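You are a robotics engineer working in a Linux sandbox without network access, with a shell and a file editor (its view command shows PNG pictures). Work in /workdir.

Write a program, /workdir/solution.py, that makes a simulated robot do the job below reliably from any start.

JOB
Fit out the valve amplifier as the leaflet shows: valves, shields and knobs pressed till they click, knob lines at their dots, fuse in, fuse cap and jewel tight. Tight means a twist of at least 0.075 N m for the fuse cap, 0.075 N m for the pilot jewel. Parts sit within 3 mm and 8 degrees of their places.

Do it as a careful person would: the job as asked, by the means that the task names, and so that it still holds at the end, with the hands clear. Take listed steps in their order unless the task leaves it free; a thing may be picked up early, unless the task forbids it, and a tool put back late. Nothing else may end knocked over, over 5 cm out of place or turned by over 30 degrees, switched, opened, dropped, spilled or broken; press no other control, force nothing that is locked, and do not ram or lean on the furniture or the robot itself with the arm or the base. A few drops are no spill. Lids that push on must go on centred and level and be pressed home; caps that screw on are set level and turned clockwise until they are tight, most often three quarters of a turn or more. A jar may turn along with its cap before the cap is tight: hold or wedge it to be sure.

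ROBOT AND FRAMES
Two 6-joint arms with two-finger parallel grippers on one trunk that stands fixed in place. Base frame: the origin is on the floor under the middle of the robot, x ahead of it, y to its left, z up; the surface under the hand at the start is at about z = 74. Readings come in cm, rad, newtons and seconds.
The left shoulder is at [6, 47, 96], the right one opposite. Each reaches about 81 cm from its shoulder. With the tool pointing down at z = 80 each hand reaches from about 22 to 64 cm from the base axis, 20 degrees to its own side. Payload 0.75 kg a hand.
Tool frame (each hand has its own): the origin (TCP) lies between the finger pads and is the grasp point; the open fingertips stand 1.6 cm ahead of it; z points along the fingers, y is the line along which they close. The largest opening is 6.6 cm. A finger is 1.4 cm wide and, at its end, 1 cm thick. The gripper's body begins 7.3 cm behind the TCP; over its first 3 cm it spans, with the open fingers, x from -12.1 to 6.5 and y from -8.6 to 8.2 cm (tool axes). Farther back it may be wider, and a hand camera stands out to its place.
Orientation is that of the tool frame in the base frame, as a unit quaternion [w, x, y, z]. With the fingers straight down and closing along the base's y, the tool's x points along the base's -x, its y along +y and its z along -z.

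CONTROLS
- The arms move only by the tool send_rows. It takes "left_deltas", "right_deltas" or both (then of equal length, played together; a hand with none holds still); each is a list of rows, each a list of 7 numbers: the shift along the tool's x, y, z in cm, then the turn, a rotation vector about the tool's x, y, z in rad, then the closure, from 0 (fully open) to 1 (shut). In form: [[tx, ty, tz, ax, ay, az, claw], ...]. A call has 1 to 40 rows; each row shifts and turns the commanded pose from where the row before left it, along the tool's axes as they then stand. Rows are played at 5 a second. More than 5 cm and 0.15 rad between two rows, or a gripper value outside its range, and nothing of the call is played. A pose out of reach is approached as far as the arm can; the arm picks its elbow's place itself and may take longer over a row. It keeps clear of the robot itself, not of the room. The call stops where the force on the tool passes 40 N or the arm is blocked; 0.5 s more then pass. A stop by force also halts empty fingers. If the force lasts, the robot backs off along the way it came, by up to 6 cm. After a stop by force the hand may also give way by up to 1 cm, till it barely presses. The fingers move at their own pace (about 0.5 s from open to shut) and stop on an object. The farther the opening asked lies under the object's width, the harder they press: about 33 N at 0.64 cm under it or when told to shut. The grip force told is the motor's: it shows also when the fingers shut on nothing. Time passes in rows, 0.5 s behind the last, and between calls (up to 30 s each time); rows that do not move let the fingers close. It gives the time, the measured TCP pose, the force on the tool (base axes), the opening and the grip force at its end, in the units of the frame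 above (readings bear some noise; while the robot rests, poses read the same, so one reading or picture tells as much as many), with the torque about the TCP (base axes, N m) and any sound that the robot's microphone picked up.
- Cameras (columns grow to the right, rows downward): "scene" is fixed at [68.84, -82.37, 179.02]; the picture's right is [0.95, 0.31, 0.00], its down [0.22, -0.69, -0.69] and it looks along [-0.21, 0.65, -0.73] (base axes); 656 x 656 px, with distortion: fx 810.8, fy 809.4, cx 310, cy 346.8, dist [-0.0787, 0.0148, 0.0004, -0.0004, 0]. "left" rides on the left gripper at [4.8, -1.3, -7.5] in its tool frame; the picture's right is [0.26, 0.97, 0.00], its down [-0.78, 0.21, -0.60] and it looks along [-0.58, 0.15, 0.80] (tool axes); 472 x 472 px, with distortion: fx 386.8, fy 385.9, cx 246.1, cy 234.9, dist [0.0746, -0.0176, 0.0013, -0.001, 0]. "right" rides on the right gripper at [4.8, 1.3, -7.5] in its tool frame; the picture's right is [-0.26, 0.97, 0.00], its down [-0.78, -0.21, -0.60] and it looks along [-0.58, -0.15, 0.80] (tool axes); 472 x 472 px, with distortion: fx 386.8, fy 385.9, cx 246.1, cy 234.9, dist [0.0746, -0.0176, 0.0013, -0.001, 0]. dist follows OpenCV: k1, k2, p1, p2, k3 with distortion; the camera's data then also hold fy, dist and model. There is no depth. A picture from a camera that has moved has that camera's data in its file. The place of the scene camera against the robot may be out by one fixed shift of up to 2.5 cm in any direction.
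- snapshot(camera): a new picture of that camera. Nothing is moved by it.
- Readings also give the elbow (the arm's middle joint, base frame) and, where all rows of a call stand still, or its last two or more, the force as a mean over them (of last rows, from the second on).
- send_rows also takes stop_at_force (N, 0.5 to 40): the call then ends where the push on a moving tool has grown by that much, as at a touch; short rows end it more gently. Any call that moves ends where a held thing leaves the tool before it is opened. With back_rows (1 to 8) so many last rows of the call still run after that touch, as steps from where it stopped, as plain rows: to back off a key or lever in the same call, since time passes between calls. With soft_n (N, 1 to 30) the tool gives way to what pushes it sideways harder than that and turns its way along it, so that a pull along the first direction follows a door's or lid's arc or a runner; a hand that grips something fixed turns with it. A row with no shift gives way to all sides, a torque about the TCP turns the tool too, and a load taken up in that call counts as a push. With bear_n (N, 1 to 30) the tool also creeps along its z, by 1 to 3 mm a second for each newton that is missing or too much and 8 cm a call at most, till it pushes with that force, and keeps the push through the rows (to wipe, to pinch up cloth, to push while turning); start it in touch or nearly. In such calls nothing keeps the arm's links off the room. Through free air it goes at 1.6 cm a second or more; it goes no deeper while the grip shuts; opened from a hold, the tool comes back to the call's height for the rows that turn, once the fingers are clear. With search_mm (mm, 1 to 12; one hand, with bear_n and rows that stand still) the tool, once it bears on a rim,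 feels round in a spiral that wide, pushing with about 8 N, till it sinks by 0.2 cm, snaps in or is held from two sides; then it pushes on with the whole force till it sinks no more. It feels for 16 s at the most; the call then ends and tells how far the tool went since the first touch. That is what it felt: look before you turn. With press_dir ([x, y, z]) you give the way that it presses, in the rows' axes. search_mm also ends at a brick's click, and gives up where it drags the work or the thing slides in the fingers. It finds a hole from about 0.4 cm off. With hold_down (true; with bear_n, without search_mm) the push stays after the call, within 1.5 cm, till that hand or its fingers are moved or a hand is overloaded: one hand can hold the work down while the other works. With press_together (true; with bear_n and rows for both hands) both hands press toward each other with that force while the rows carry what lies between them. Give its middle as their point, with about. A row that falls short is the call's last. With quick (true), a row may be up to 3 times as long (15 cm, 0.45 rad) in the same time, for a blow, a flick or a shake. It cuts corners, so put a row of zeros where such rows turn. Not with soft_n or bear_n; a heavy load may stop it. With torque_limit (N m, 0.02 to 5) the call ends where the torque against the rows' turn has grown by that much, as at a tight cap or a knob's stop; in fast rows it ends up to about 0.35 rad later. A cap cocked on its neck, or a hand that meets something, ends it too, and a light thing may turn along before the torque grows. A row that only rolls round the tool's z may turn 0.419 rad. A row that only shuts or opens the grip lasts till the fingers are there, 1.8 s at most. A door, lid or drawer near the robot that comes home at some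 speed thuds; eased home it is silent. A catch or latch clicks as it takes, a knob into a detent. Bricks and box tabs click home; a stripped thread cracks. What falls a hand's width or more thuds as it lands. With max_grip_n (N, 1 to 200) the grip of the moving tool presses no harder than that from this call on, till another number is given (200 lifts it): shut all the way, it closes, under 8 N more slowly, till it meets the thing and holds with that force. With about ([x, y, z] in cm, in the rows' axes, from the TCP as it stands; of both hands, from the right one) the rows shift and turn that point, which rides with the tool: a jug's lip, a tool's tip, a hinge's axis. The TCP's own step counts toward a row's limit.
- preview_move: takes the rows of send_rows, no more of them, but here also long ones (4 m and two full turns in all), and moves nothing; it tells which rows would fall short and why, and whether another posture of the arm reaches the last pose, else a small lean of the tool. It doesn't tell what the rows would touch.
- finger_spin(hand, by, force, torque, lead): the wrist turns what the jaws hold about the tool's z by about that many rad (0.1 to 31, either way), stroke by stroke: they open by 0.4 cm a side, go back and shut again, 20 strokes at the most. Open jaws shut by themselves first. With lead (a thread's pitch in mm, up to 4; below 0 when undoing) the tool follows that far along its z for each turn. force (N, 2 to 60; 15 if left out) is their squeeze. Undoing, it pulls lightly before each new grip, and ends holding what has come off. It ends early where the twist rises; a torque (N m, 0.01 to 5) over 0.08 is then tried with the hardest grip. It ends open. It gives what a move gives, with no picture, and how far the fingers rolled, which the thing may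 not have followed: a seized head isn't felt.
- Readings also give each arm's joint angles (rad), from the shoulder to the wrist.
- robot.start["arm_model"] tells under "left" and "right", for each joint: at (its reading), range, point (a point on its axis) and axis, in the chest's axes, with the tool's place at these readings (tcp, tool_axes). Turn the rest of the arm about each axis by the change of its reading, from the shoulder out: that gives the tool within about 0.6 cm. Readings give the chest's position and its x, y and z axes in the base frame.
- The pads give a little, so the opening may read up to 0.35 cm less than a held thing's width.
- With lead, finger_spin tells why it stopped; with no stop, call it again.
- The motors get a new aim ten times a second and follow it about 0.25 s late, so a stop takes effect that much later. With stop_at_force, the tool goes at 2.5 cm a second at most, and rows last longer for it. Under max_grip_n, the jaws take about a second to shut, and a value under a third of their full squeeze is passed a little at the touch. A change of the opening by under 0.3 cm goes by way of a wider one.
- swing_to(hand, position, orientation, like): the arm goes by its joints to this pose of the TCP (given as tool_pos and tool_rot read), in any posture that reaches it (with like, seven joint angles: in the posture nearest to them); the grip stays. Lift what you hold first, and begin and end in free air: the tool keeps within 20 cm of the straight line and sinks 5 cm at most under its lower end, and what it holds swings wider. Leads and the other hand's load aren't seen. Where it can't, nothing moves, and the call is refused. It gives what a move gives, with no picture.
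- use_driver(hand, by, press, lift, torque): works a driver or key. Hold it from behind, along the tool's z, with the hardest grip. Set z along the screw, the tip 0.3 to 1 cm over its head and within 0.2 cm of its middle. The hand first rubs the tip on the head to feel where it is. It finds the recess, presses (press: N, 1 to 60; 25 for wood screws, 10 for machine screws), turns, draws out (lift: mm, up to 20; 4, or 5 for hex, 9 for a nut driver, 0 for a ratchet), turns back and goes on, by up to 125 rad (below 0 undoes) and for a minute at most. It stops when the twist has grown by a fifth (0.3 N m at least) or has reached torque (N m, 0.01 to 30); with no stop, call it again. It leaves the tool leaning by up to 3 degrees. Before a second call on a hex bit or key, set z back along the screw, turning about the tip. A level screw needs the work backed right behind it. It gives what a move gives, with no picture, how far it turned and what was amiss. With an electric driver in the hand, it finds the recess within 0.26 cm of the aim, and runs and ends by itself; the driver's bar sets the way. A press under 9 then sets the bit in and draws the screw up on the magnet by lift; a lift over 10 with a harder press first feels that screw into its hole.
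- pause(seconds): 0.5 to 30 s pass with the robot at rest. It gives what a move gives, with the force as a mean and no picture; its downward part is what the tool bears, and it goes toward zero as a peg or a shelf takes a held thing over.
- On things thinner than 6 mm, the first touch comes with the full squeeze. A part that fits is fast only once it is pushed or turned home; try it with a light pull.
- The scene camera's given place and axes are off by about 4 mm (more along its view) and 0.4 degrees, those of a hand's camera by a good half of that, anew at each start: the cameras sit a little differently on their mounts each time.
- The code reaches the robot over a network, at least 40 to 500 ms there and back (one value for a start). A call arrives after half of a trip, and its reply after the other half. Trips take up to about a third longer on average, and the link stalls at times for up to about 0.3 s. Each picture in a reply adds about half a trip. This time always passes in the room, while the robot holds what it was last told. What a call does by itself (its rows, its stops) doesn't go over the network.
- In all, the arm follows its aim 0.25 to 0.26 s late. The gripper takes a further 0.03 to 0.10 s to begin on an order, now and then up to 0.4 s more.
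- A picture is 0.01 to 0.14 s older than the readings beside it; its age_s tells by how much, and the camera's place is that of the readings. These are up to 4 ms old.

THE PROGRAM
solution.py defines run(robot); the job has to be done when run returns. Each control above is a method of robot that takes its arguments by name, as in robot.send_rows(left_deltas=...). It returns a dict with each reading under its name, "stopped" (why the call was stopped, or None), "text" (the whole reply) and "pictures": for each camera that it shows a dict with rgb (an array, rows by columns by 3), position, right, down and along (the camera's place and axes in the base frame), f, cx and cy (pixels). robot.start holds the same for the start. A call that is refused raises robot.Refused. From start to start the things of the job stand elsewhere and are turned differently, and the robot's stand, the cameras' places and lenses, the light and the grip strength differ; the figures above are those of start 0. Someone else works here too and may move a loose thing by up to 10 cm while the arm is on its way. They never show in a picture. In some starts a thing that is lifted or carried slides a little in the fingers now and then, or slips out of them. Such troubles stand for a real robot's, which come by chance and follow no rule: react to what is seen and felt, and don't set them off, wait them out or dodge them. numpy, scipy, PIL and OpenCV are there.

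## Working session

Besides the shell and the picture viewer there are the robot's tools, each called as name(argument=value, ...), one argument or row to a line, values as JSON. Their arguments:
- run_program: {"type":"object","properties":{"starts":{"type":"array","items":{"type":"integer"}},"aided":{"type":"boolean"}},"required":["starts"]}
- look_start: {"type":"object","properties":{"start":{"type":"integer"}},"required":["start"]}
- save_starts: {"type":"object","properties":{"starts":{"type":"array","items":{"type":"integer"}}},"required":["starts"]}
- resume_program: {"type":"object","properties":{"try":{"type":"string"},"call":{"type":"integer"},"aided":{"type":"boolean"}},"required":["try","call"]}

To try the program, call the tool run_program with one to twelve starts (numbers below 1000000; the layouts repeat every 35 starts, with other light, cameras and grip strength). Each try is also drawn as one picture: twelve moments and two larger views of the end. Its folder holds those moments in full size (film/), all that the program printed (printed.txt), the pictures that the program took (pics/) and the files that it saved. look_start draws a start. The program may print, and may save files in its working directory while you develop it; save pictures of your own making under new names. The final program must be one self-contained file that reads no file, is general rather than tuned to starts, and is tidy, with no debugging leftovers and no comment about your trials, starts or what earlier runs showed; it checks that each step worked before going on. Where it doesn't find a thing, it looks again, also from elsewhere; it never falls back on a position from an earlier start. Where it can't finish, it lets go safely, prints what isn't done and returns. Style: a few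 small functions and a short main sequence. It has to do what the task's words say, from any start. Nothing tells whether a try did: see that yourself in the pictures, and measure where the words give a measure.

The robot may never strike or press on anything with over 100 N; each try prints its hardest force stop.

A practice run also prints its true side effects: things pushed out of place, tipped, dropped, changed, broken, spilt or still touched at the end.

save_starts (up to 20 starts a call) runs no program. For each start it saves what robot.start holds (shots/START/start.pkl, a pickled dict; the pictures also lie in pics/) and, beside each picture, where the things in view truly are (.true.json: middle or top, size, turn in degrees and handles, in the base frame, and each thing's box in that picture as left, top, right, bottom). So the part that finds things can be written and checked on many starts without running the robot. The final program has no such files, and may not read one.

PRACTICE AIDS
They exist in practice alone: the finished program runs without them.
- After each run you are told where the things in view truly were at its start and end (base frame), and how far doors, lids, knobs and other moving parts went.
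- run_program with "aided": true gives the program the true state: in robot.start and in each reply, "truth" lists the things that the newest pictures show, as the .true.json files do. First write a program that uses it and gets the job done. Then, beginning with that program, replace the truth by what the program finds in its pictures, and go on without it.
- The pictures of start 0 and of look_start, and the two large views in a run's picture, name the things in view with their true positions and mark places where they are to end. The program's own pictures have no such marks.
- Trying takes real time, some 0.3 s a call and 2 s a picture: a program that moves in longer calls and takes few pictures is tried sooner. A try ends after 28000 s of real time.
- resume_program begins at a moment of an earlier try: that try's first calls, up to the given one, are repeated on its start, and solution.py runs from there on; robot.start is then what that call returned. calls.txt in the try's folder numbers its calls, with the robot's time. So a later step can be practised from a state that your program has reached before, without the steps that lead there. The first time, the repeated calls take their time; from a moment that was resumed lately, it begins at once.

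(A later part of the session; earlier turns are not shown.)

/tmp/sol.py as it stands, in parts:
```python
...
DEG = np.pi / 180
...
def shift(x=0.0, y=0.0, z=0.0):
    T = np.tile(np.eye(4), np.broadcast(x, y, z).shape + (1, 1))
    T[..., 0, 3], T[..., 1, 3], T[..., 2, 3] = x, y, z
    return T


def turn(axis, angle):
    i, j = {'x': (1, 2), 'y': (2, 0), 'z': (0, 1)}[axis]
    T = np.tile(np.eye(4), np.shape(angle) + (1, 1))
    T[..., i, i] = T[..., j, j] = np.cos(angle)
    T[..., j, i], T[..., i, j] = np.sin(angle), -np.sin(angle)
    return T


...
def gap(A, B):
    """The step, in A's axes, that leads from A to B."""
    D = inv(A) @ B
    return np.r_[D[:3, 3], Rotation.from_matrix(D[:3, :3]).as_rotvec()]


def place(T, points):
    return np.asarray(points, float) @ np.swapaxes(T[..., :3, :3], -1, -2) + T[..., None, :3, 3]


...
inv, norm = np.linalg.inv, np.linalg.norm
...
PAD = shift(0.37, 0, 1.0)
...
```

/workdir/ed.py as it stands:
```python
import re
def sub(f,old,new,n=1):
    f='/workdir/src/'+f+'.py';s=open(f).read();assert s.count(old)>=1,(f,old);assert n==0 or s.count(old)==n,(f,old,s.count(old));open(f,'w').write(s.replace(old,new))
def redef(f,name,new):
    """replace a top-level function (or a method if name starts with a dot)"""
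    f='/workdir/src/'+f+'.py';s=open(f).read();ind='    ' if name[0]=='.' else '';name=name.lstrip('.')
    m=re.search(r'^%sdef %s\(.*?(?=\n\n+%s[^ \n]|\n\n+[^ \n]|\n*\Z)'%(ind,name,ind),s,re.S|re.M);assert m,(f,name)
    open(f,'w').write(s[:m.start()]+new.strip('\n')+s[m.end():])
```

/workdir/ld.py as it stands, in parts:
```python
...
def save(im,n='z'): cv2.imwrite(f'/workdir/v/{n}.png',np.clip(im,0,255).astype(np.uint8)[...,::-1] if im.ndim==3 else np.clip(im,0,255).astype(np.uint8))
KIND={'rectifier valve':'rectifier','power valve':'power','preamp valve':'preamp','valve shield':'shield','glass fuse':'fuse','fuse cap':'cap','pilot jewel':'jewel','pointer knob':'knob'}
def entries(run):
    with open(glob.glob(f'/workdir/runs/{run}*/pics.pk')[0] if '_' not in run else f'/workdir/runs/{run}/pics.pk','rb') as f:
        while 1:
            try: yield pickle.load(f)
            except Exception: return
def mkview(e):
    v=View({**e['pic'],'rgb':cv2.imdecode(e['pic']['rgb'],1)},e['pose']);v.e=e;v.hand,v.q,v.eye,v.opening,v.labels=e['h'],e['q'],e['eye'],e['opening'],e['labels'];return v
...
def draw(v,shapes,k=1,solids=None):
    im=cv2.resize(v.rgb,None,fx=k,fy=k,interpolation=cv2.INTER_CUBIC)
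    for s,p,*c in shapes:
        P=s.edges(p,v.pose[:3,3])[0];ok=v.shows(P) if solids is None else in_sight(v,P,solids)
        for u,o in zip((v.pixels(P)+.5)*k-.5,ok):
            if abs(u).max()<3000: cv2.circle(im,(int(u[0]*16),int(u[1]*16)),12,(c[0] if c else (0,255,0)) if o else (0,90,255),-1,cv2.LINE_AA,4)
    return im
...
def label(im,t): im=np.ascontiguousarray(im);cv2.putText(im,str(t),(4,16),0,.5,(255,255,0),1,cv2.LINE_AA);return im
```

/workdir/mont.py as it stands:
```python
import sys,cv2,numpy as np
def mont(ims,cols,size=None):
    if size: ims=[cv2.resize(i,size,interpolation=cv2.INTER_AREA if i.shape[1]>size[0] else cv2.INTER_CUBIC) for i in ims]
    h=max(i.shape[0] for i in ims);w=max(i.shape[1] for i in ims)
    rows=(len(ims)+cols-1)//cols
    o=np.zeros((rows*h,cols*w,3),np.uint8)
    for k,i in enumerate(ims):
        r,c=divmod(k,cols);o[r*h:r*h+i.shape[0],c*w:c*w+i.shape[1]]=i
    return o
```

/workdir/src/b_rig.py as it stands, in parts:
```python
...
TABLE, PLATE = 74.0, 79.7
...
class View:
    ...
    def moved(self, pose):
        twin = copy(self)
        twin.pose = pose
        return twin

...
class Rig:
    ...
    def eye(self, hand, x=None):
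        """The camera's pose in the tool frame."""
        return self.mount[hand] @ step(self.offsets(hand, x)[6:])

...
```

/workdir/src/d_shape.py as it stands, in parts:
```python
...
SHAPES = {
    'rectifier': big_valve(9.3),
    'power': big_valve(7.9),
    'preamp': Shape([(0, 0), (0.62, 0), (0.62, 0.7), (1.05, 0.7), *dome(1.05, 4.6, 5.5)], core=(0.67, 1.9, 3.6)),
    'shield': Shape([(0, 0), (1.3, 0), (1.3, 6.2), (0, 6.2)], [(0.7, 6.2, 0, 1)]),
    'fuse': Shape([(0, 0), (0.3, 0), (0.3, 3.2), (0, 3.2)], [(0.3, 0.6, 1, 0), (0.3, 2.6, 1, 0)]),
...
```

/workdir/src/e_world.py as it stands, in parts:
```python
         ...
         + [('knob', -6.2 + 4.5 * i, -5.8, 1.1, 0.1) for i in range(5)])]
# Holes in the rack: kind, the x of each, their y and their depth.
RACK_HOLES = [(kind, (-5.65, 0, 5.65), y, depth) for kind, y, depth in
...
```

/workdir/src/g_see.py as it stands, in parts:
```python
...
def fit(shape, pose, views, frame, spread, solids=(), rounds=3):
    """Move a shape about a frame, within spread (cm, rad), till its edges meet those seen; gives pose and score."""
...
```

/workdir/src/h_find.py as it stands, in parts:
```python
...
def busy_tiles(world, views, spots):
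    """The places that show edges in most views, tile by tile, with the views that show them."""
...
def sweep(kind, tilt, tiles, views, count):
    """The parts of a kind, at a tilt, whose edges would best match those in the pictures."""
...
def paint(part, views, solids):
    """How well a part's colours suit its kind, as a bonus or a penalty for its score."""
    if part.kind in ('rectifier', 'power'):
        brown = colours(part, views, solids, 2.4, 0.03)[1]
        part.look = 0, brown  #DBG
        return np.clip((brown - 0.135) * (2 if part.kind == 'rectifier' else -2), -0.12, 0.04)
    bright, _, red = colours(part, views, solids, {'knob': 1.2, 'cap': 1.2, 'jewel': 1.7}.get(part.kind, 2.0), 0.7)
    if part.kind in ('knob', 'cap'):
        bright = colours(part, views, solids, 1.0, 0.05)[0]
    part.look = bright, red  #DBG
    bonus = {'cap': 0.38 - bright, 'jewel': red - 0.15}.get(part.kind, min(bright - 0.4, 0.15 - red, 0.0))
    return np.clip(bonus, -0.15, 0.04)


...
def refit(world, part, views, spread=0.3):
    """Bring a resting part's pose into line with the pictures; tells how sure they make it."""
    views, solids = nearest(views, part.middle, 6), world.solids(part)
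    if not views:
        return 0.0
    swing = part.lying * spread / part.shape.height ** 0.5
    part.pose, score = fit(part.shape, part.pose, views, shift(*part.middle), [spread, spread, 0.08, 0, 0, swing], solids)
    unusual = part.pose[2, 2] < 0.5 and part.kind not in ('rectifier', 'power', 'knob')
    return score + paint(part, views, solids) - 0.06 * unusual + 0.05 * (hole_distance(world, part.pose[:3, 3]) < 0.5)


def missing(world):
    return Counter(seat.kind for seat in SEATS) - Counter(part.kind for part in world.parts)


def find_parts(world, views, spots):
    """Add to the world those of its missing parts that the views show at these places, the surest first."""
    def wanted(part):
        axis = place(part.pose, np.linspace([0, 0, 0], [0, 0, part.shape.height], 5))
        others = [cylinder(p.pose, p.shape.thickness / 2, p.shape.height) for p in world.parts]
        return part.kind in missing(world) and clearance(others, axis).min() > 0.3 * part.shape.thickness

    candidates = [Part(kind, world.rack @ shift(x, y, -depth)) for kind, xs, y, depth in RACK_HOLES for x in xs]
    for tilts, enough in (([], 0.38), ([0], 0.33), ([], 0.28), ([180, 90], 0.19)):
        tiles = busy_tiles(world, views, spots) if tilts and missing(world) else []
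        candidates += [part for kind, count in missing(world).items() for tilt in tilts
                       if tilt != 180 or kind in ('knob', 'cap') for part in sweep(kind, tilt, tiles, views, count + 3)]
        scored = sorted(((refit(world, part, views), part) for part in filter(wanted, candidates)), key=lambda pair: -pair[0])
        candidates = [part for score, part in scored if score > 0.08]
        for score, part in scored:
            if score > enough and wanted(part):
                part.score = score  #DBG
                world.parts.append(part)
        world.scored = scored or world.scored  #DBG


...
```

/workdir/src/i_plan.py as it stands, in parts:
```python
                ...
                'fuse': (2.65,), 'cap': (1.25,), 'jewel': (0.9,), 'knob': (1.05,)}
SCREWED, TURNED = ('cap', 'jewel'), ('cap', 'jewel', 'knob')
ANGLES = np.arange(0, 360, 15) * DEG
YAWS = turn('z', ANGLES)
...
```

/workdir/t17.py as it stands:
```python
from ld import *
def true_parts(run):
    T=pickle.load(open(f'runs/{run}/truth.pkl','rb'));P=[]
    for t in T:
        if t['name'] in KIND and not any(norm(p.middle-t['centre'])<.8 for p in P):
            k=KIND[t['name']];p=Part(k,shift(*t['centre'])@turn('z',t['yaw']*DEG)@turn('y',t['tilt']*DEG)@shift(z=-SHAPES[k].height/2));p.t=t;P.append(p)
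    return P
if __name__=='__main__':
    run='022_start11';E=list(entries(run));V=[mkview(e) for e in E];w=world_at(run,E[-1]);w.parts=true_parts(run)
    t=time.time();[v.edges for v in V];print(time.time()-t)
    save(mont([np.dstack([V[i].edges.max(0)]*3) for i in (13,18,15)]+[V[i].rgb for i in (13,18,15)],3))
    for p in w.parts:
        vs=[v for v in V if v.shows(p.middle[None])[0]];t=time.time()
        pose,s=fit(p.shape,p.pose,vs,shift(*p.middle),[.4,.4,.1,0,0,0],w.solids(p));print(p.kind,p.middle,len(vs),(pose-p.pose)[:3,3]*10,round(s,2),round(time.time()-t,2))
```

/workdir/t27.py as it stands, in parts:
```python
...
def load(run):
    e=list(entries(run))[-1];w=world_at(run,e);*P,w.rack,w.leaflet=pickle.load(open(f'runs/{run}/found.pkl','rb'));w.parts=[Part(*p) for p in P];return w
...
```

```bash
cd /workdir && export OMP_NUM_THREADS=1 && cat > t36.py <<'EOF'
from ld import *
# hover pictures with the truth
def hovers(runs):
    for run in runs:
        for i,e in enumerate(entries(run)):
            if not e['held'] or not e['truth']: continue
            k,hold=e['held'];ch=[t for t in e['truth'] if 'chassis' in t['name']] or [t for t in pickle.load(open(f'runs/{run}/start.pkl','rb'))['truth'] if 'chassis' in t['name']]
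            G=shift(*e['x'][24:26],PLATE)@turn('z',e['x'][26])@inv(shift(*ch[0]['centre'])@turn('z',ch[0]['yaw']*DEG));tool=e['pose']@inv(e['eye']);m=(tool@hold@shift(z=SHAPES[k].height/2))[:3,3]
            c=[t for t in e['truth'] if KIND.get(t['name'])==k and norm(place(G,[t['centre']])[0]-m)<2]
            if c: yield run,i,e,k,hold,tool,place(G@np.eye(4),[c[0]['centre']])[0],c[0]
if __name__=='__main__':
    ims=[]
    for run,i,e,k,hold,tool,c,t in hovers(['032_start2','032_start34','032_start1']):
        v=mkview(e).moved(e['eye']);h,s=fit(SHAPES[k],hold,[v],PAD,[0.15,0.03,0.15,0,0.008*SHAPES[k].height,0]);d=gap(hold,h)
        if (abs(d[4])>3*DEG or s<.2) and abs(t['tilt']-90)>9 and len(ims)<12:
            print(run,i,k,round(s,2),t);ims.append(label(draw(v,[(SHAPES[k],hold,(255,0,255)),(SHAPES[k],h)])[60:460,40:440],'%d %s'%(i,k)))
    save(cv2.resize(mont(ims,4),None,fx=.9,fy=.9))
EOF
python t36.py | cut -c1-200
```

```text
032_start2 23 rectifier 0.16 {'name': 'rectifier valve', 'centre': [60.8, -19.2, 86.7], 'size': [3.2, 3.2, 9.3], 'yaw': -42.0, 'tilt': 1, 'foot_top_z': [82.0, 91.4]}
032_start2 24 rectifier 0.2 {'name': 'rectifier valve', 'centre': [60.8, -19.2, 86.5], 'size': [3.2, 3.2, 9.3], 'yaw': -40.0, 'tilt': 9, 'foot_top_z': [81.6, 91.3]}
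032_start2 28 power 0.26 {'name': 'power valve', 'centre': [64.4, -22.6, 86.3], 'size': [3.2, 3.2, 7.9], 'yaw': 96.0, 'tilt': 1, 'foot_top_z': [82.3, 90.3]}
032_start2 32 power 0.41 {'name': 'power valve', 'centre': [67.5, -26.1, 86.1], 'size': [3.2, 3.2, 7.9], 'yaw': 19.0, 'tilt': 1, 'foot_top_z': [82.1, 90.1]}
032_start2 38 preamp 0.13 {'name': 'preamp valve', 'centre': [66.3, -33.2, 84.8], 'size': [2.1, 2.1, 5.5], 'yaw': -45.0, 'tilt': 0, 'foot_top_z': [82.0, 87.6]}
032_start2 40 shield 0.47 {'name': 'valve shield', 'centre': [56.7, -22.9, 90.2], 'size': [2.7, 2.7, 6.2], 'yaw': -61.0, 'tilt': 1, 'foot_top_z': [87.0, 93.3]}
032_start2 42 shield 0.46 {'name': 'valve shield', 'centre': [56.6, -23.0, 89.5], 'size': [2.7, 2.7, 6.2], 'yaw': -76.0, 'tilt': 3, 'foot_top_z': [86.3, 92.7]}
032_start34 23 rectifier 0.3 {'name': 'rectifier valve', 'centre': [60.3, -2.8, 87.2], 'size': [3.2, 3.2, 9.3], 'yaw': -161.0, 'tilt': 5, 'foot_top_z': [82.4, 92.0]}
032_start34 29 power 0.35 {'name': 'power valve', 'centre': [39.2, -9.9, 79.6], 'size': [3.2, 3.2, 7.9], 'yaw': 71.0, 'tilt': 1, 'foot_top_z': [75.7, 83.6]}
032_start34 43 shield 0.22 {'name': 'valve shield', 'centre': [55.5, -5.7, 89.2], 'size': [2.7, 2.7, 6.2], 'yaw': -100.0, 'tilt': 1, 'foot_top_z': [86.1, 92.4]}
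032_start34 68 knob 0.18 {'name': 'pointer knob', 'centre': [52.3, -12.0, 82.2], 'size': [2.2, 2.2, 1.7], 'yaw': 114.0, 'tilt': 4, 'foot_top_z': [81.3, 83.1]}
032_start1 24 rectifier 0.26 {'name': 'rectifier valve', 'centre': [28.8, -15.8, 81.0], 'size': [3.2, 3.2, 9.3], 'yaw': -139.0, 'tilt': 2, 'foot_top_z': [76.3, 85.8]}
```

View /workdir/v/z.png

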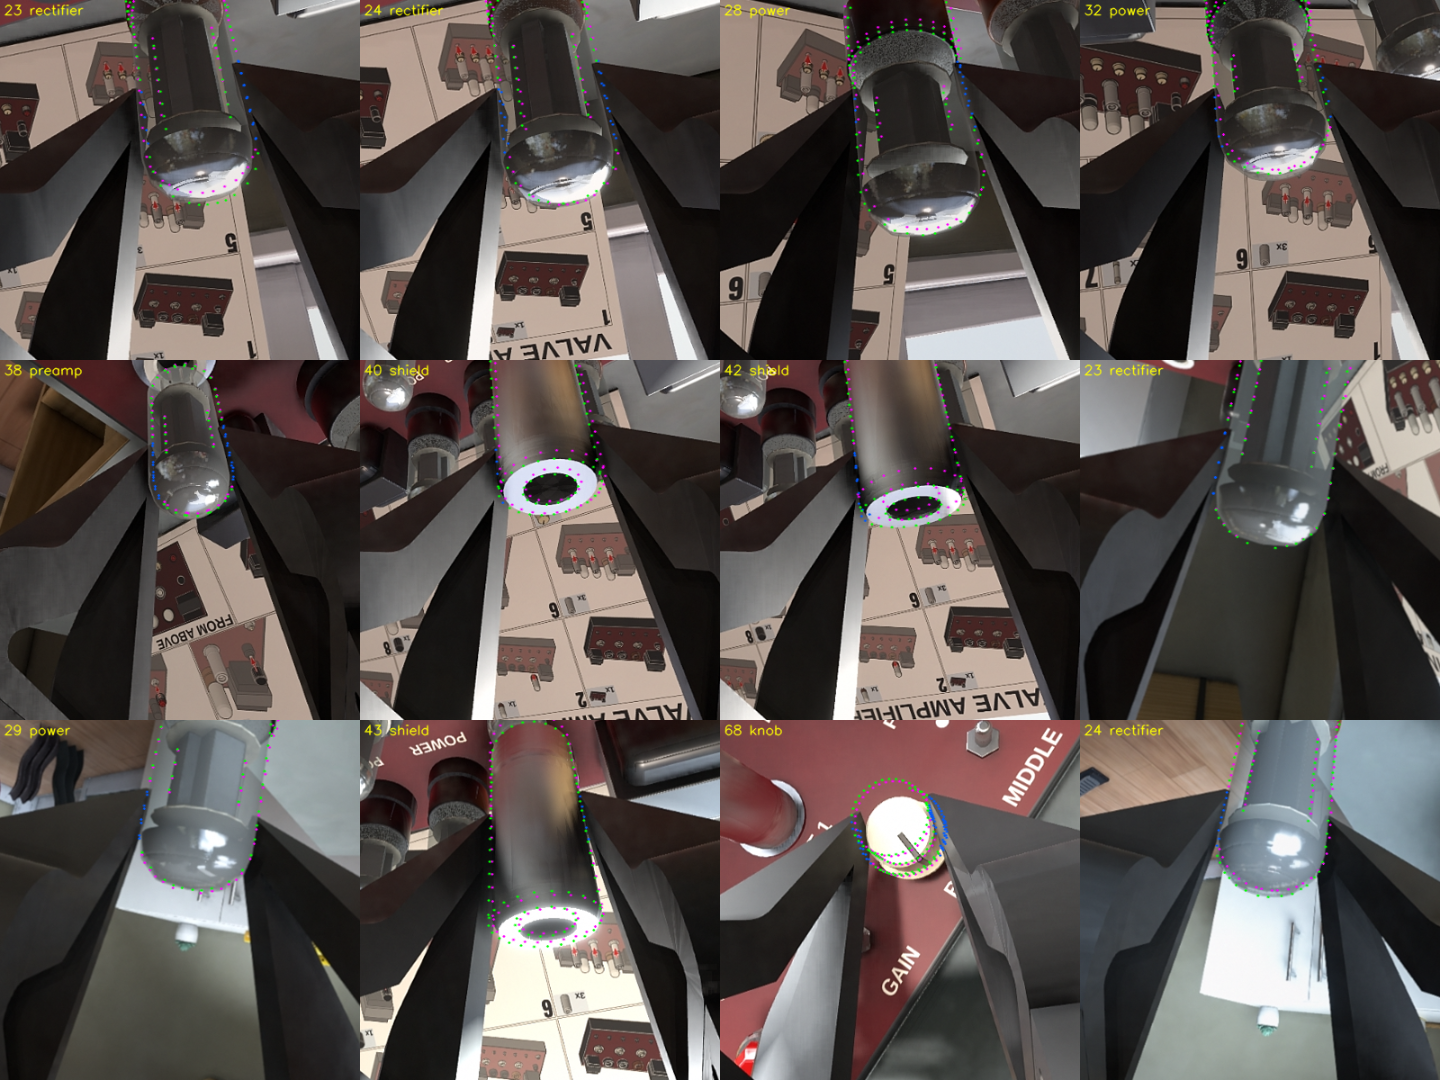

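```bash
cd /workdir && export OMP_NUM_THREADS=1 && cat > t37.py <<'EOF'
from t36 import *
def err(k,tool,h,c,t):
    P=tool@h;e=P[:3,:3].T@((P@shift(z=SHAPES[k].height/2))[:3,3]-c)*10;return 'e%2.0f,%2.0f,%2.0f t%2.0f'%(*e,np.arccos(P[2,2].clip(-1,1))/DEG),norm(e)
rows=[];last=None
for run,i,e,k,hold,tool,c,t in hovers(sys.argv[1].split(',')):
    first=last!=(run,i-1);last=(run,i)
    if not first or (k=='knob' and abs(t['tilt']-np.arccos((tool@hold)[2,2].clip(-1,1))/DEG)>45): continue
    v=mkview(e).moved(e['eye']);S=SHAPES[k]
    h,s=fit(S,hold,[v],PAD,[0.1,0.03,0.1,0,0.015,0]);h2,s2=fit(S,hold,[v],PAD,[0.4,0.03,0.4,0,0.1,0],rounds=5)
    a,b,p=err(k,tool,h,c,t),err(k,tool,h2,c,t),err(k,tool,hold,c,t);rows.append((k,p[1],a[1],b[1],s,s2))
    if s2-s>.03 or s<.2 or a[1]>3: print(run,i,k[:5],'true t',t['tilt'],'| prior',p[0],'| %.2f'%s,a[0],'| %.2f'%s2,b[0])
for k in SHAPES:
    r=np.array([x[1:] for x in rows if x[0]==k])
    if len(r): print(k,len(r),np.sqrt((r[:,:3]**2).mean(0)),np.median(r[:,3:],0))
EOF
python t37.py 024_start1,024_start34,031_start1,031_start34,032_start1,032_start2,032_start34
```

```text
024_start1 41 shiel true t 1 | prior e 3, 0,-1 t 1 | 0.33 e 3, 0, 0 t 1 | 0.42 e-2, 0, 1 t 0
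024_start1 46 shiel true t 1 | prior e-2, 1, 1 t 1 | 0.34 e 0, 1, 0 t 1 | 0.38 e 1, 1,-1 t 1
024_start1 48 fuse true t 0 | prior e-5, 0, 1 t 0 | 0.14 e-2, 1, 0 t 0 | 0.00 e-5, 0, 1 t 0
024_start1 52 knob true t 0 | prior e 2, 0, 0 t 0 | 0.41 e 0, 0, 0 t 3 | 0.44 e 0,-0,-0 t 5
024_start1 54 knob true t 0 | prior e 1,-0,-1 t 0 | 0.34 e 0,-0,-0 t 1 | 0.40 e-0,-0,-0 t 3
024_start1 58 knob true t 0 | prior e 1,-0, 0 t 0 | 0.34 e-0,-0, 1 t 1 | 0.42 e-0,-0, 0 t 4
024_start34 46 shiel true t 1 | prior e-3,-1, 2 t 1 | 0.31 e-1,-1, 3 t 1 | 0.32 e 0,-1, 1 t 1
024_start34 58 knob true t 0 | prior e-0,-0, 0 t 0 | 0.34 e 0,-0, 1 t 0 | 0.42 e 1,-1, 0 t 3
024_start34 63 knob true t 1 | prior e-0, 0,-0 t 1 | 0.35 e 0,-0, 1 t 3 | 0.40 e 0, 0, 1 t 3
031_start34 25 recti true t 2 | prior e-1, 2,-1 t 0 | 0.28 e-2, 2,-0 t 1 | 0.34 e-0, 2, 0 t 6
031_start34 29 power true t 2 | prior e-1, 1, 1 t 1 | 0.30 e 0, 1, 0 t 2 | 0.39 e 0, 1, 2 t 2
031_start34 40 pream true t 0 | prior e 1, 1,-0 t 0 | 0.16 e 0, 1, 1 t 1 | 0.36 e-1, 1, 2 t 4
031_start34 54 shiel true t 2 | prior e-2, 1, 1 t 1 | 0.27 e-2, 1, 2 t 2 | 0.27 e-2, 1, 2 t 2
031_start34 56 shiel true t 1 | prior e-3, 0, 2 t 0 | 0.37 e-2, 0, 2 t 1 | 0.41 e 0, 0, 2 t 1
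031_start34 64 fuse true t 1 | prior e 0,-2, 1 t 1 | 0.42 e 0,-1, 1 t 0 | 0.48 e-1,-1, 3 t 3
031_start34 83 knob true t 1 | prior e-11,-1, 0 t 1 | 0.48 e-9,-1, 1 t 1 | 0.49 e-9,-1, 0 t 1
031_start34 90 knob true t 1 | prior e-10,-0, 1 t 1 | 0.45 e-9,-1, 1 t 2 | 0.47 e-8,-1,-0 t 3
031_start34 97 knob true t 1 | prior e-9,-1,-0 t 0 | 0.37 e-9,-2, 1 t 1 | 0.44 e-9,-2,-0 t 3
031_start34 104 knob true t 0 | prior e-7,-1,-0 t 0 | 0.39 e-9,-1, 0 t 2 | 0.40 e-8,-1,-0 t 4
032_start1 24 recti true t 2 | prior e-2,-0, 2 t 1 | 0.22 e-1, 0, 1 t 2 | 0.27 e-3,-0, 3 t 3
032_start1 41 shiel true t 1 | prior e 2, 0,-1 t 1 | 0.30 e 1, 0, 0 t 1 | 0.38 e-2, 0, 1 t 0
032_start1 45 shiel true t 1 | prior e-2,-0, 1 t 1 | 0.33 e-0,-0, 1 t 1 | 0.36 e 1,-0, 0 t 1
032_start2 23 recti true t 1 | prior e-1, 1,-1 t 0 | 0.15 e 1, 1,-0 t 0 | 0.19 e-4, 1, 2 t 1
032_start2 26 power true t 0 | prior e 2, 2,-0 t 0 | 0.34 e 1, 2, 2 t 0 | 0.34 e 2, 2, 2 t 0
032_start2 34 pream true t 1 | prior e 0, 0,-2 t 1 | 0.21 e 2,-0,-2 t 1 | 0.34 e-2,-0, 1 t 1
032_start2 36 pream true t 0 | prior e 0, 1, 1 t 0 | 0.28 e-2, 0, 3 t 0 | 0.31 e-3, 1, 4 t 1
032_start2 40 shiel true t 1 | prior e-2, 1, 1 t 1 | 0.20 e-2, 1, 1 t 1 | 0.31 e-5, 1, 2 t 4
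032_start2 48 fuse true t 1 | prior e-2, 1,-1 t 1 | 0.31 e-1, 1,-1 t 1 | 0.37 e-3, 1,-8 t12
032_start2 82 knob true t 0 | prior e 1, 1,-0 t 0 | 0.37 e 1, 1, 1 t 1 | 0.40 e 0, 1, 1 t 3
032_start2 88 knob true t 0 | prior e 1, 1, 1 t 0 | 0.35 e 0, 0, 1 t 0 | 0.41 e 0, 0, 1 t 3
032_start34 21 recti true t 2 | prior e-4,-1,-0 t 0 | 0.27 e-4,-1, 1 t 2 | 0.28 e-6,-1, 1 t 8
032_start34 31 power true t 0 | prior e-1, 1, 1 t 1 | 0.23 e-1, 1, 2 t 1 | 0.28 e-0, 1, 4 t 3
032_start34 66 knob true t 90 | prior e-0,-4, 1 t90 | 0.32 e-0,-4,-0 t90 | 0.29 e-1,-4,-1 t87
032_start34 68 knob true t 4 | prior e-1, 1,11 t 1 | 0.15 e-2, 1,11 t 2 | 0.36 e 0, 1,-0 t12
rectifier 10 [2.26 2.36 3.33] [0.36 0.35]
power 25 [1.94 1.81 2.56] [0.31 0.32]
preamp 21 [1.28 1.8  2.31] [0.37 0.37]
shield 28 [2.34 2.02 2.57] [0.32 0.33]
fuse 6 [2.86 1.62 4.26] [0.46 0.49]
knob 15 [5.8  5.59 4.62] [0.35 0.4 ]
```

```bash
cd /workdir && export OMP_NUM_THREADS=1 && python - <<'EOF'
from ed import *
sub('h_find','''    for tilts, enough in (([], 0.38), ([0], 0.33), ([], 0.28), ([180, 90], 0.19)):
        tiles = busy_tiles(world, views, spots) if tilts and missing(world) else []
        candidates += [part for kind, count in missing(world).items() for tilt in tilts
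                       if tilt != 180 or kind in ('knob', 'cap') for part in sweep(kind, tilt, tiles, views, count + 3)]
''','''    for tilts, enough, later in (([0], 0.3, BIG), ([], 0.28, ()), ([180, 90], 0.19, ())):
        tiles = busy_tiles(world, views, spots) if tilts and missing(world) else []
        candidates += [part for kind, count in missing(world).items() for tilt in tilts
                       if tilt != 180 or kind in TURNED for part in sweep(kind, tilt, tiles, views, count + 3)]
''')
sub('h_find',"if score > enough and wanted(part):","if score > enough and part.kind not in later and wanted(part):")
sub('h_find',"kind in TURNED for part","kind in ('knob', 'cap') for part")
sub('h_find',"    if part.kind in ('rectifier', 'power'):\n","    if part.kind in BIG:\n")
sub('h_find',"part.kind not in ('rectifier', 'power', 'knob')","part.kind not in (*BIG, 'knob')")
sub('i_plan',"SCREWED, TURNED = ('cap', 'jewel'), ('cap', 'jewel', 'knob')\n","")
sub('e_world',"# Holes in the rack","BIG, SCREWED, TURNED = ('rectifier', 'power'), ('cap', 'jewel'), ('cap', 'jewel', 'knob')\n# Holes in the rack")
EOF
(python t34.py 0 '032_start0' '023_start2*' '023_start34' > /tmp/s0.txt 2>&1 &  cat t26.py t27.py; wait; cat /tmp/s0.txt | cut -c1-260)
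```

```text
from t22 import *
for run in sorted(glob.glob('runs/02[23]_*'))[int(sys.argv[1])::2]:
    run=run[5:];e=list(entries(run))[-1];w=world_at(run,e);*P,w.rack,w.leaflet=pickle.load(open(f'runs/{run}/found.pkl','rb'));w.parts=[Part(*p) for p in P];out=[];t=time.time()
    def LOG(*a): global last;last=a
    globals()['LOG']=LOG;plan.__globals__['LOG']=LOG
    for seat in SEATS:
        c=[p for p in w.parts if p.kind==seat.kind and not p.seated]
        p=min(c,key=lambda p:min(grasp_costs(w,a,p,p.pose,all_holds(p.kind)).min() for a in w.arms.values()))
        try: plan(w,p,seat);out.append('%s%s %.1f '%(p.kind[:3],{1:'',0:'L',-1:'I'}[round(p.pose[2,2])],last[2])+'>'.join('%s%d%s'%(l[0],l[1],'L' if l[4]==0 else '') for l in last[3]))
        except Trouble: out.append(p.kind+' FAIL%s'%place(inv(w.rack),p.middle[None])[0].round(1))
        p.pose=w.seat(seat);p.seated=True
    print(run[4:],'%.0fs'%(time.time()-t),' | '.join(out))
from t22 import *
def load(run):
    e=list(entries(run))[-1];w=world_at(run,e);*P,w.rack,w.leaflet=pickle.load(open(f'runs/{run}/found.pkl','rb'));w.parts=[Part(*p) for p in P];return w
def table(w,p,pose,seated=False):
    H=all_holds(p.kind)
    for a in w.arms.values():
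        for ex in (0,1):
            c=grasp_costs(w,a,p,pose,H,ex,seated).min(-1).reshape(-1,48)
            print('  ',a.hand[0],ex,' | '.join(' '.join('%d'%(-180+7.5*i) for i in np.flatnonzero(r<np.inf)) if ex else '%d'%(r<np.inf).sum() for r in c),'min %.1f'%c.min(),end='')
        print()
if __name__=='__main__':
  for run,xy in (('023_start14',(6.5,21.4)),('023_start20',(12.7,10.4)),('023_start20',(1.9,21.4)),('023_start4',(15.3,7.5)),('022_start11',(9.6,25.9)),('023_start16',(10,21.9)),('023_start23',(-9.8,21.2)),('023_start7',(9.3,21.4)),('023_start14',(12.3,-13.1)),('023_start27',(1.4,-20))):
    w=load(run);p=min(w.parts,key=lambda p:norm(place(inv(w.rack),p.middle[None])[0,:2]-xy))
    order=[s.kind for s in SEATS];w.parts=[q for q in w.parts if order.index(q.kind)>=order.index(p.kind)]
    print(run,p.kind,p.middle,p.pose[:3,2],[round(norm((p.middle-shoulder(h))[:2])) for h in SIDE]);table(w,p,p.pose)
    seat=[s for s in SEATS if s.kind==p.kind][0];print('  seat');table(w,p,w.seat(seat),True)
023_start20 37s {} rec 0.30(0.18), powL 0.36(-0.01), powL 0.32(-0.01) FALSE [((0.19), 'pow', 1), ((0.18), 'pow', 1)]
023_start27 36s {} rec 0.42(0.21), powL 0.33(0.03), pow 0.27(-0.01) FALSE [((0.19), 'kno', 0), ((0.17), 'pow', 0)]
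032_start0 24s {} rec 0.45(0.16), pow 0.36(-0.05), pow 0.33(-0.07), kno 0.27, kno 0.25 FALSE [((0.23), 'kno', 0), ((0.21), 'kno', 0)]
```

```bash
cd /workdir && export OMP_NUM_THREADS=1 && ls shots | tr '\n' ' '; cat t18.py | head -30; python - <<'EOF'
import json,glob
for f in glob.glob('shots/14/pics/*.true.json'):
    d=json.load(open(f));print(f,len(d['things']),[k for k in d if k!='things']);
    if 'scene' in f:
        for t in d['things']: print({k:v for k,v in t.items() if k!='box'})
EOF
```

```text
0 1 10 11 12 13 14 15 16 17 18 19 2 20 21 22 23 24 25 26 27 28 29 3 30 31 32 33 34 4 5 6 7 8 9 from t17 import *
def setup(run):
    E=list(entries(run));V=[mkview(e) for e in E];w=world_at(run,E[-1]);w.parts=true_parts(run)
    for v in V: v.eye=w.rig.eye(v.hand);v.pose=w.rig.tool(v.hand,v.q)@v.eye
    return w,V
def section(items,R,H,H0=-.3,d=.025):
    r,h=np.meshgrid(np.arange(0,R,d),np.arange(H0,H,d));a=b=0*r;n=m=1e-3+0*r
    for pose,vs,shape,sol in items:
        for v in vs:
            eye=v.pose[:3,3];e=place(inv(pose),[eye])[0];out=np.hypot(*e[:2]);F=pose@turn('z',np.arctan2(e[1],e[0]));wt=(25/norm(e))**2
            if not in_sight(v,place(pose,[[0,0,H/2]]),sol)[0]: continue
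            for ang in np.arange(-80,81,20)*DEG if e[2]>0 else []:
                P=place(F,np.stack([r*np.cos(ang),r*np.sin(ang),h],-1).reshape(-1,3));uv,_,way=v.across(P,np.tile(F[:3,:3]@[-np.sin(ang),np.cos(ang),0],(len(P),1)))
                a=a+wt*map_coordinates(v.edges,[way,uv[:,1],uv[:,0]],np.float32,order=1).reshape(r.shape);n=n+wt
            if out>6:
              for s in (1,-1):
                c=r/out;P=place(F,np.stack([r*c,s*r*np.sqrt(1-c*c),h],-1).reshape(-1,3));uv,_,way=v.across(P,np.tile(F[:3,2],(len(P),1)))
                b=b+wt*map_coordinates(v.edges,[way,uv[:,1],uv[:,0]],np.float32,order=1).reshape(r.shape);m=m+wt
    im=np.dstack([a/n*2.2,b/m*1.5,b/m*1.5])[::-1];k=2 if H>4 else 4;im=np.clip(cv2.resize(im,None,fx=k,fy=k),0,255).astype(np.uint8);S=k/d
    for y in np.arange(0,H,.5): cv2.putText(im,'%.1f'%y,(0,int(len(im)-(y-H0)*S+3)),0,.35,(255,255,0));cv2.line(im,(25,int(len(im)-(y-H0)*S)),(32,int(len(im)-(y-H0)*S)),(255,255,0))
    for x in np.arange(.5,R,.5): cv2.line(im,(int(x*S),0),(int(x*S),12),(255,255,0))
    if items[0][2] is not None:
        for x,y in items[0][2].profile: cv2.circle(im,(int(x*S+k/2),int(len(im)-(y-H0)*S-k/2)),2,(255,255,255),-1)
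    return im
if __name__=='__main__':
    I={}
    for run in ('022_start11','022_start1'):
        w,V=setup(run);f=[p for p in w.parts if p.kind=='fuse'][0];F=shift(*f.middle[:2],75.6)@turn('z',-45*DEG)
        w.parts.append(Part('jewel',F@shift(5.65,-4.8)))
        if not any(p.kind=='cap' for p in w.parts): w.parts.append(Part('cap',F@shift(-5.65,0) if run[-2:]=='11' else shift(33,5.5,74)))
shots/14/pics/000_scene.true.json 16 ['time_s']
{'name': 'amplifier chassis', 'centre': [58.1, -23.1, 79.7], 'size': [28.0, 18.0, 11.4], 'yaw': -48.0, 'tilt': 0, 'foot_top_z': [74.0, 85.4]}
{'name': 'glass fuse', 'centre': [39.6, -3.1, 76.0], 'size': [0.6, 0.6, 3.2], 'yaw': -45.0, 'tilt': 0, 'foot_top_z': [74.4, 77.6]}
{'name': 'rectifier valve', 'centre': [61.3, 9.0, 75.5], 'size': [3.2, 3.2, 9.3], 'yaw': -53.0, 'tilt': 91, 'foot_top_z': [73.6, 77.5]}
{'name': 'power valve', 'centre': [42.1, 19.4, 77.9], 'size': [3.2, 3.2, 7.9], 'yaw': 53.0, 'tilt': 0, 'foot_top_z': [74.0, 81.9]}
{'name': 'power valve', 'centre': [49.8, 7.1, 78.4], 'size': [3.2, 3.2, 7.9], 'yaw': -45.0, 'tilt': 0, 'foot_top_z': [74.5, 82.4]}
{'name': 'preamp valve', 'centre': [39.0, 4.2, 77.6], 'size': [2.1, 2.1, 5.5], 'yaw': -45.0, 'tilt': 0, 'foot_top_z': [74.9, 80.4]}
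{'name': 'valve shield', 'centre': [36.5, 13.2, 77.1], 'size': [2.7, 2.7, 6.2], 'yaw': -153.0, 'tilt': 0, 'foot_top_z': [74.0, 80.2]}
{'name': 'preamp valve', 'centre': [43.0, 0.3, 77.6], 'size': [2.1, 2.1, 5.5], 'yaw': -45.0, 'tilt': 0, 'foot_top_z': [74.9, 80.4]}
{'name': 'valve shield', 'centre': [46.4, 3.7, 78.7], 'size': [2.7, 2.7, 6.2], 'yaw': -45.0, 'tilt': 0, 'foot_top_z': [75.6, 81.8]}
{'name': 'preamp valve', 'centre': [47.0, -3.7, 77.6], 'size': [2.1, 2.1, 5.5], 'yaw': -45.0, 'tilt': 0, 'foot_top_z': [74.9, 80.4]}
{'name': 'valve shield', 'centre': [50.3, -0.3, 78.7], 'size': [2.7, 2.7, 6.2], 'yaw': -45.0, 'tilt': 0, 'foot_top_z': [75.6, 81.8]}
{'name': 'pointer knob', 'centre': [23.5, -8.2, 75.0], 'size': [2.2, 2.2, 1.7], 'yaw': 106.0, 'tilt': 90, 'foot_top_z': [73.6, 76.5]}
{'name': 'pointer knob', 'centre': [31.1, -14.8, 75.0], 'size': [2.2, 2.2, 1.7], 'yaw': -35.0, 'tilt': 87, 'foot_top_z': [73.6, 76.5]}
{'name': 'pointer knob', 'centre': [41.0, -19.2, 74.8], 'size': [2.2, 2.2, 1.7], 'yaw': -92.0, 'tilt': 180, 'foot_top_z': [74.0, 75.7]}
{'name': 'pointer knob', 'centre': [32.2, -2.5, 76.4], 'size': [2.2, 2.2, 1.7], 'yaw': -45.0, 'tilt': 0, 'foot_top_z': [75.6, 77.3]}
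{'name': 'pointer knob', 'centre': [36.2, -6.5, 76.4], 'size': [2.2, 2.2, 1.7], 'yaw': -45.0, 'tilt': 0, 'foot_top_z': [75.6, 77.3]}
shots/14/pics/000_right.true.json 16 ['time_s']
shots/14/pics/000_left.true.json 16 ['time_s']
```

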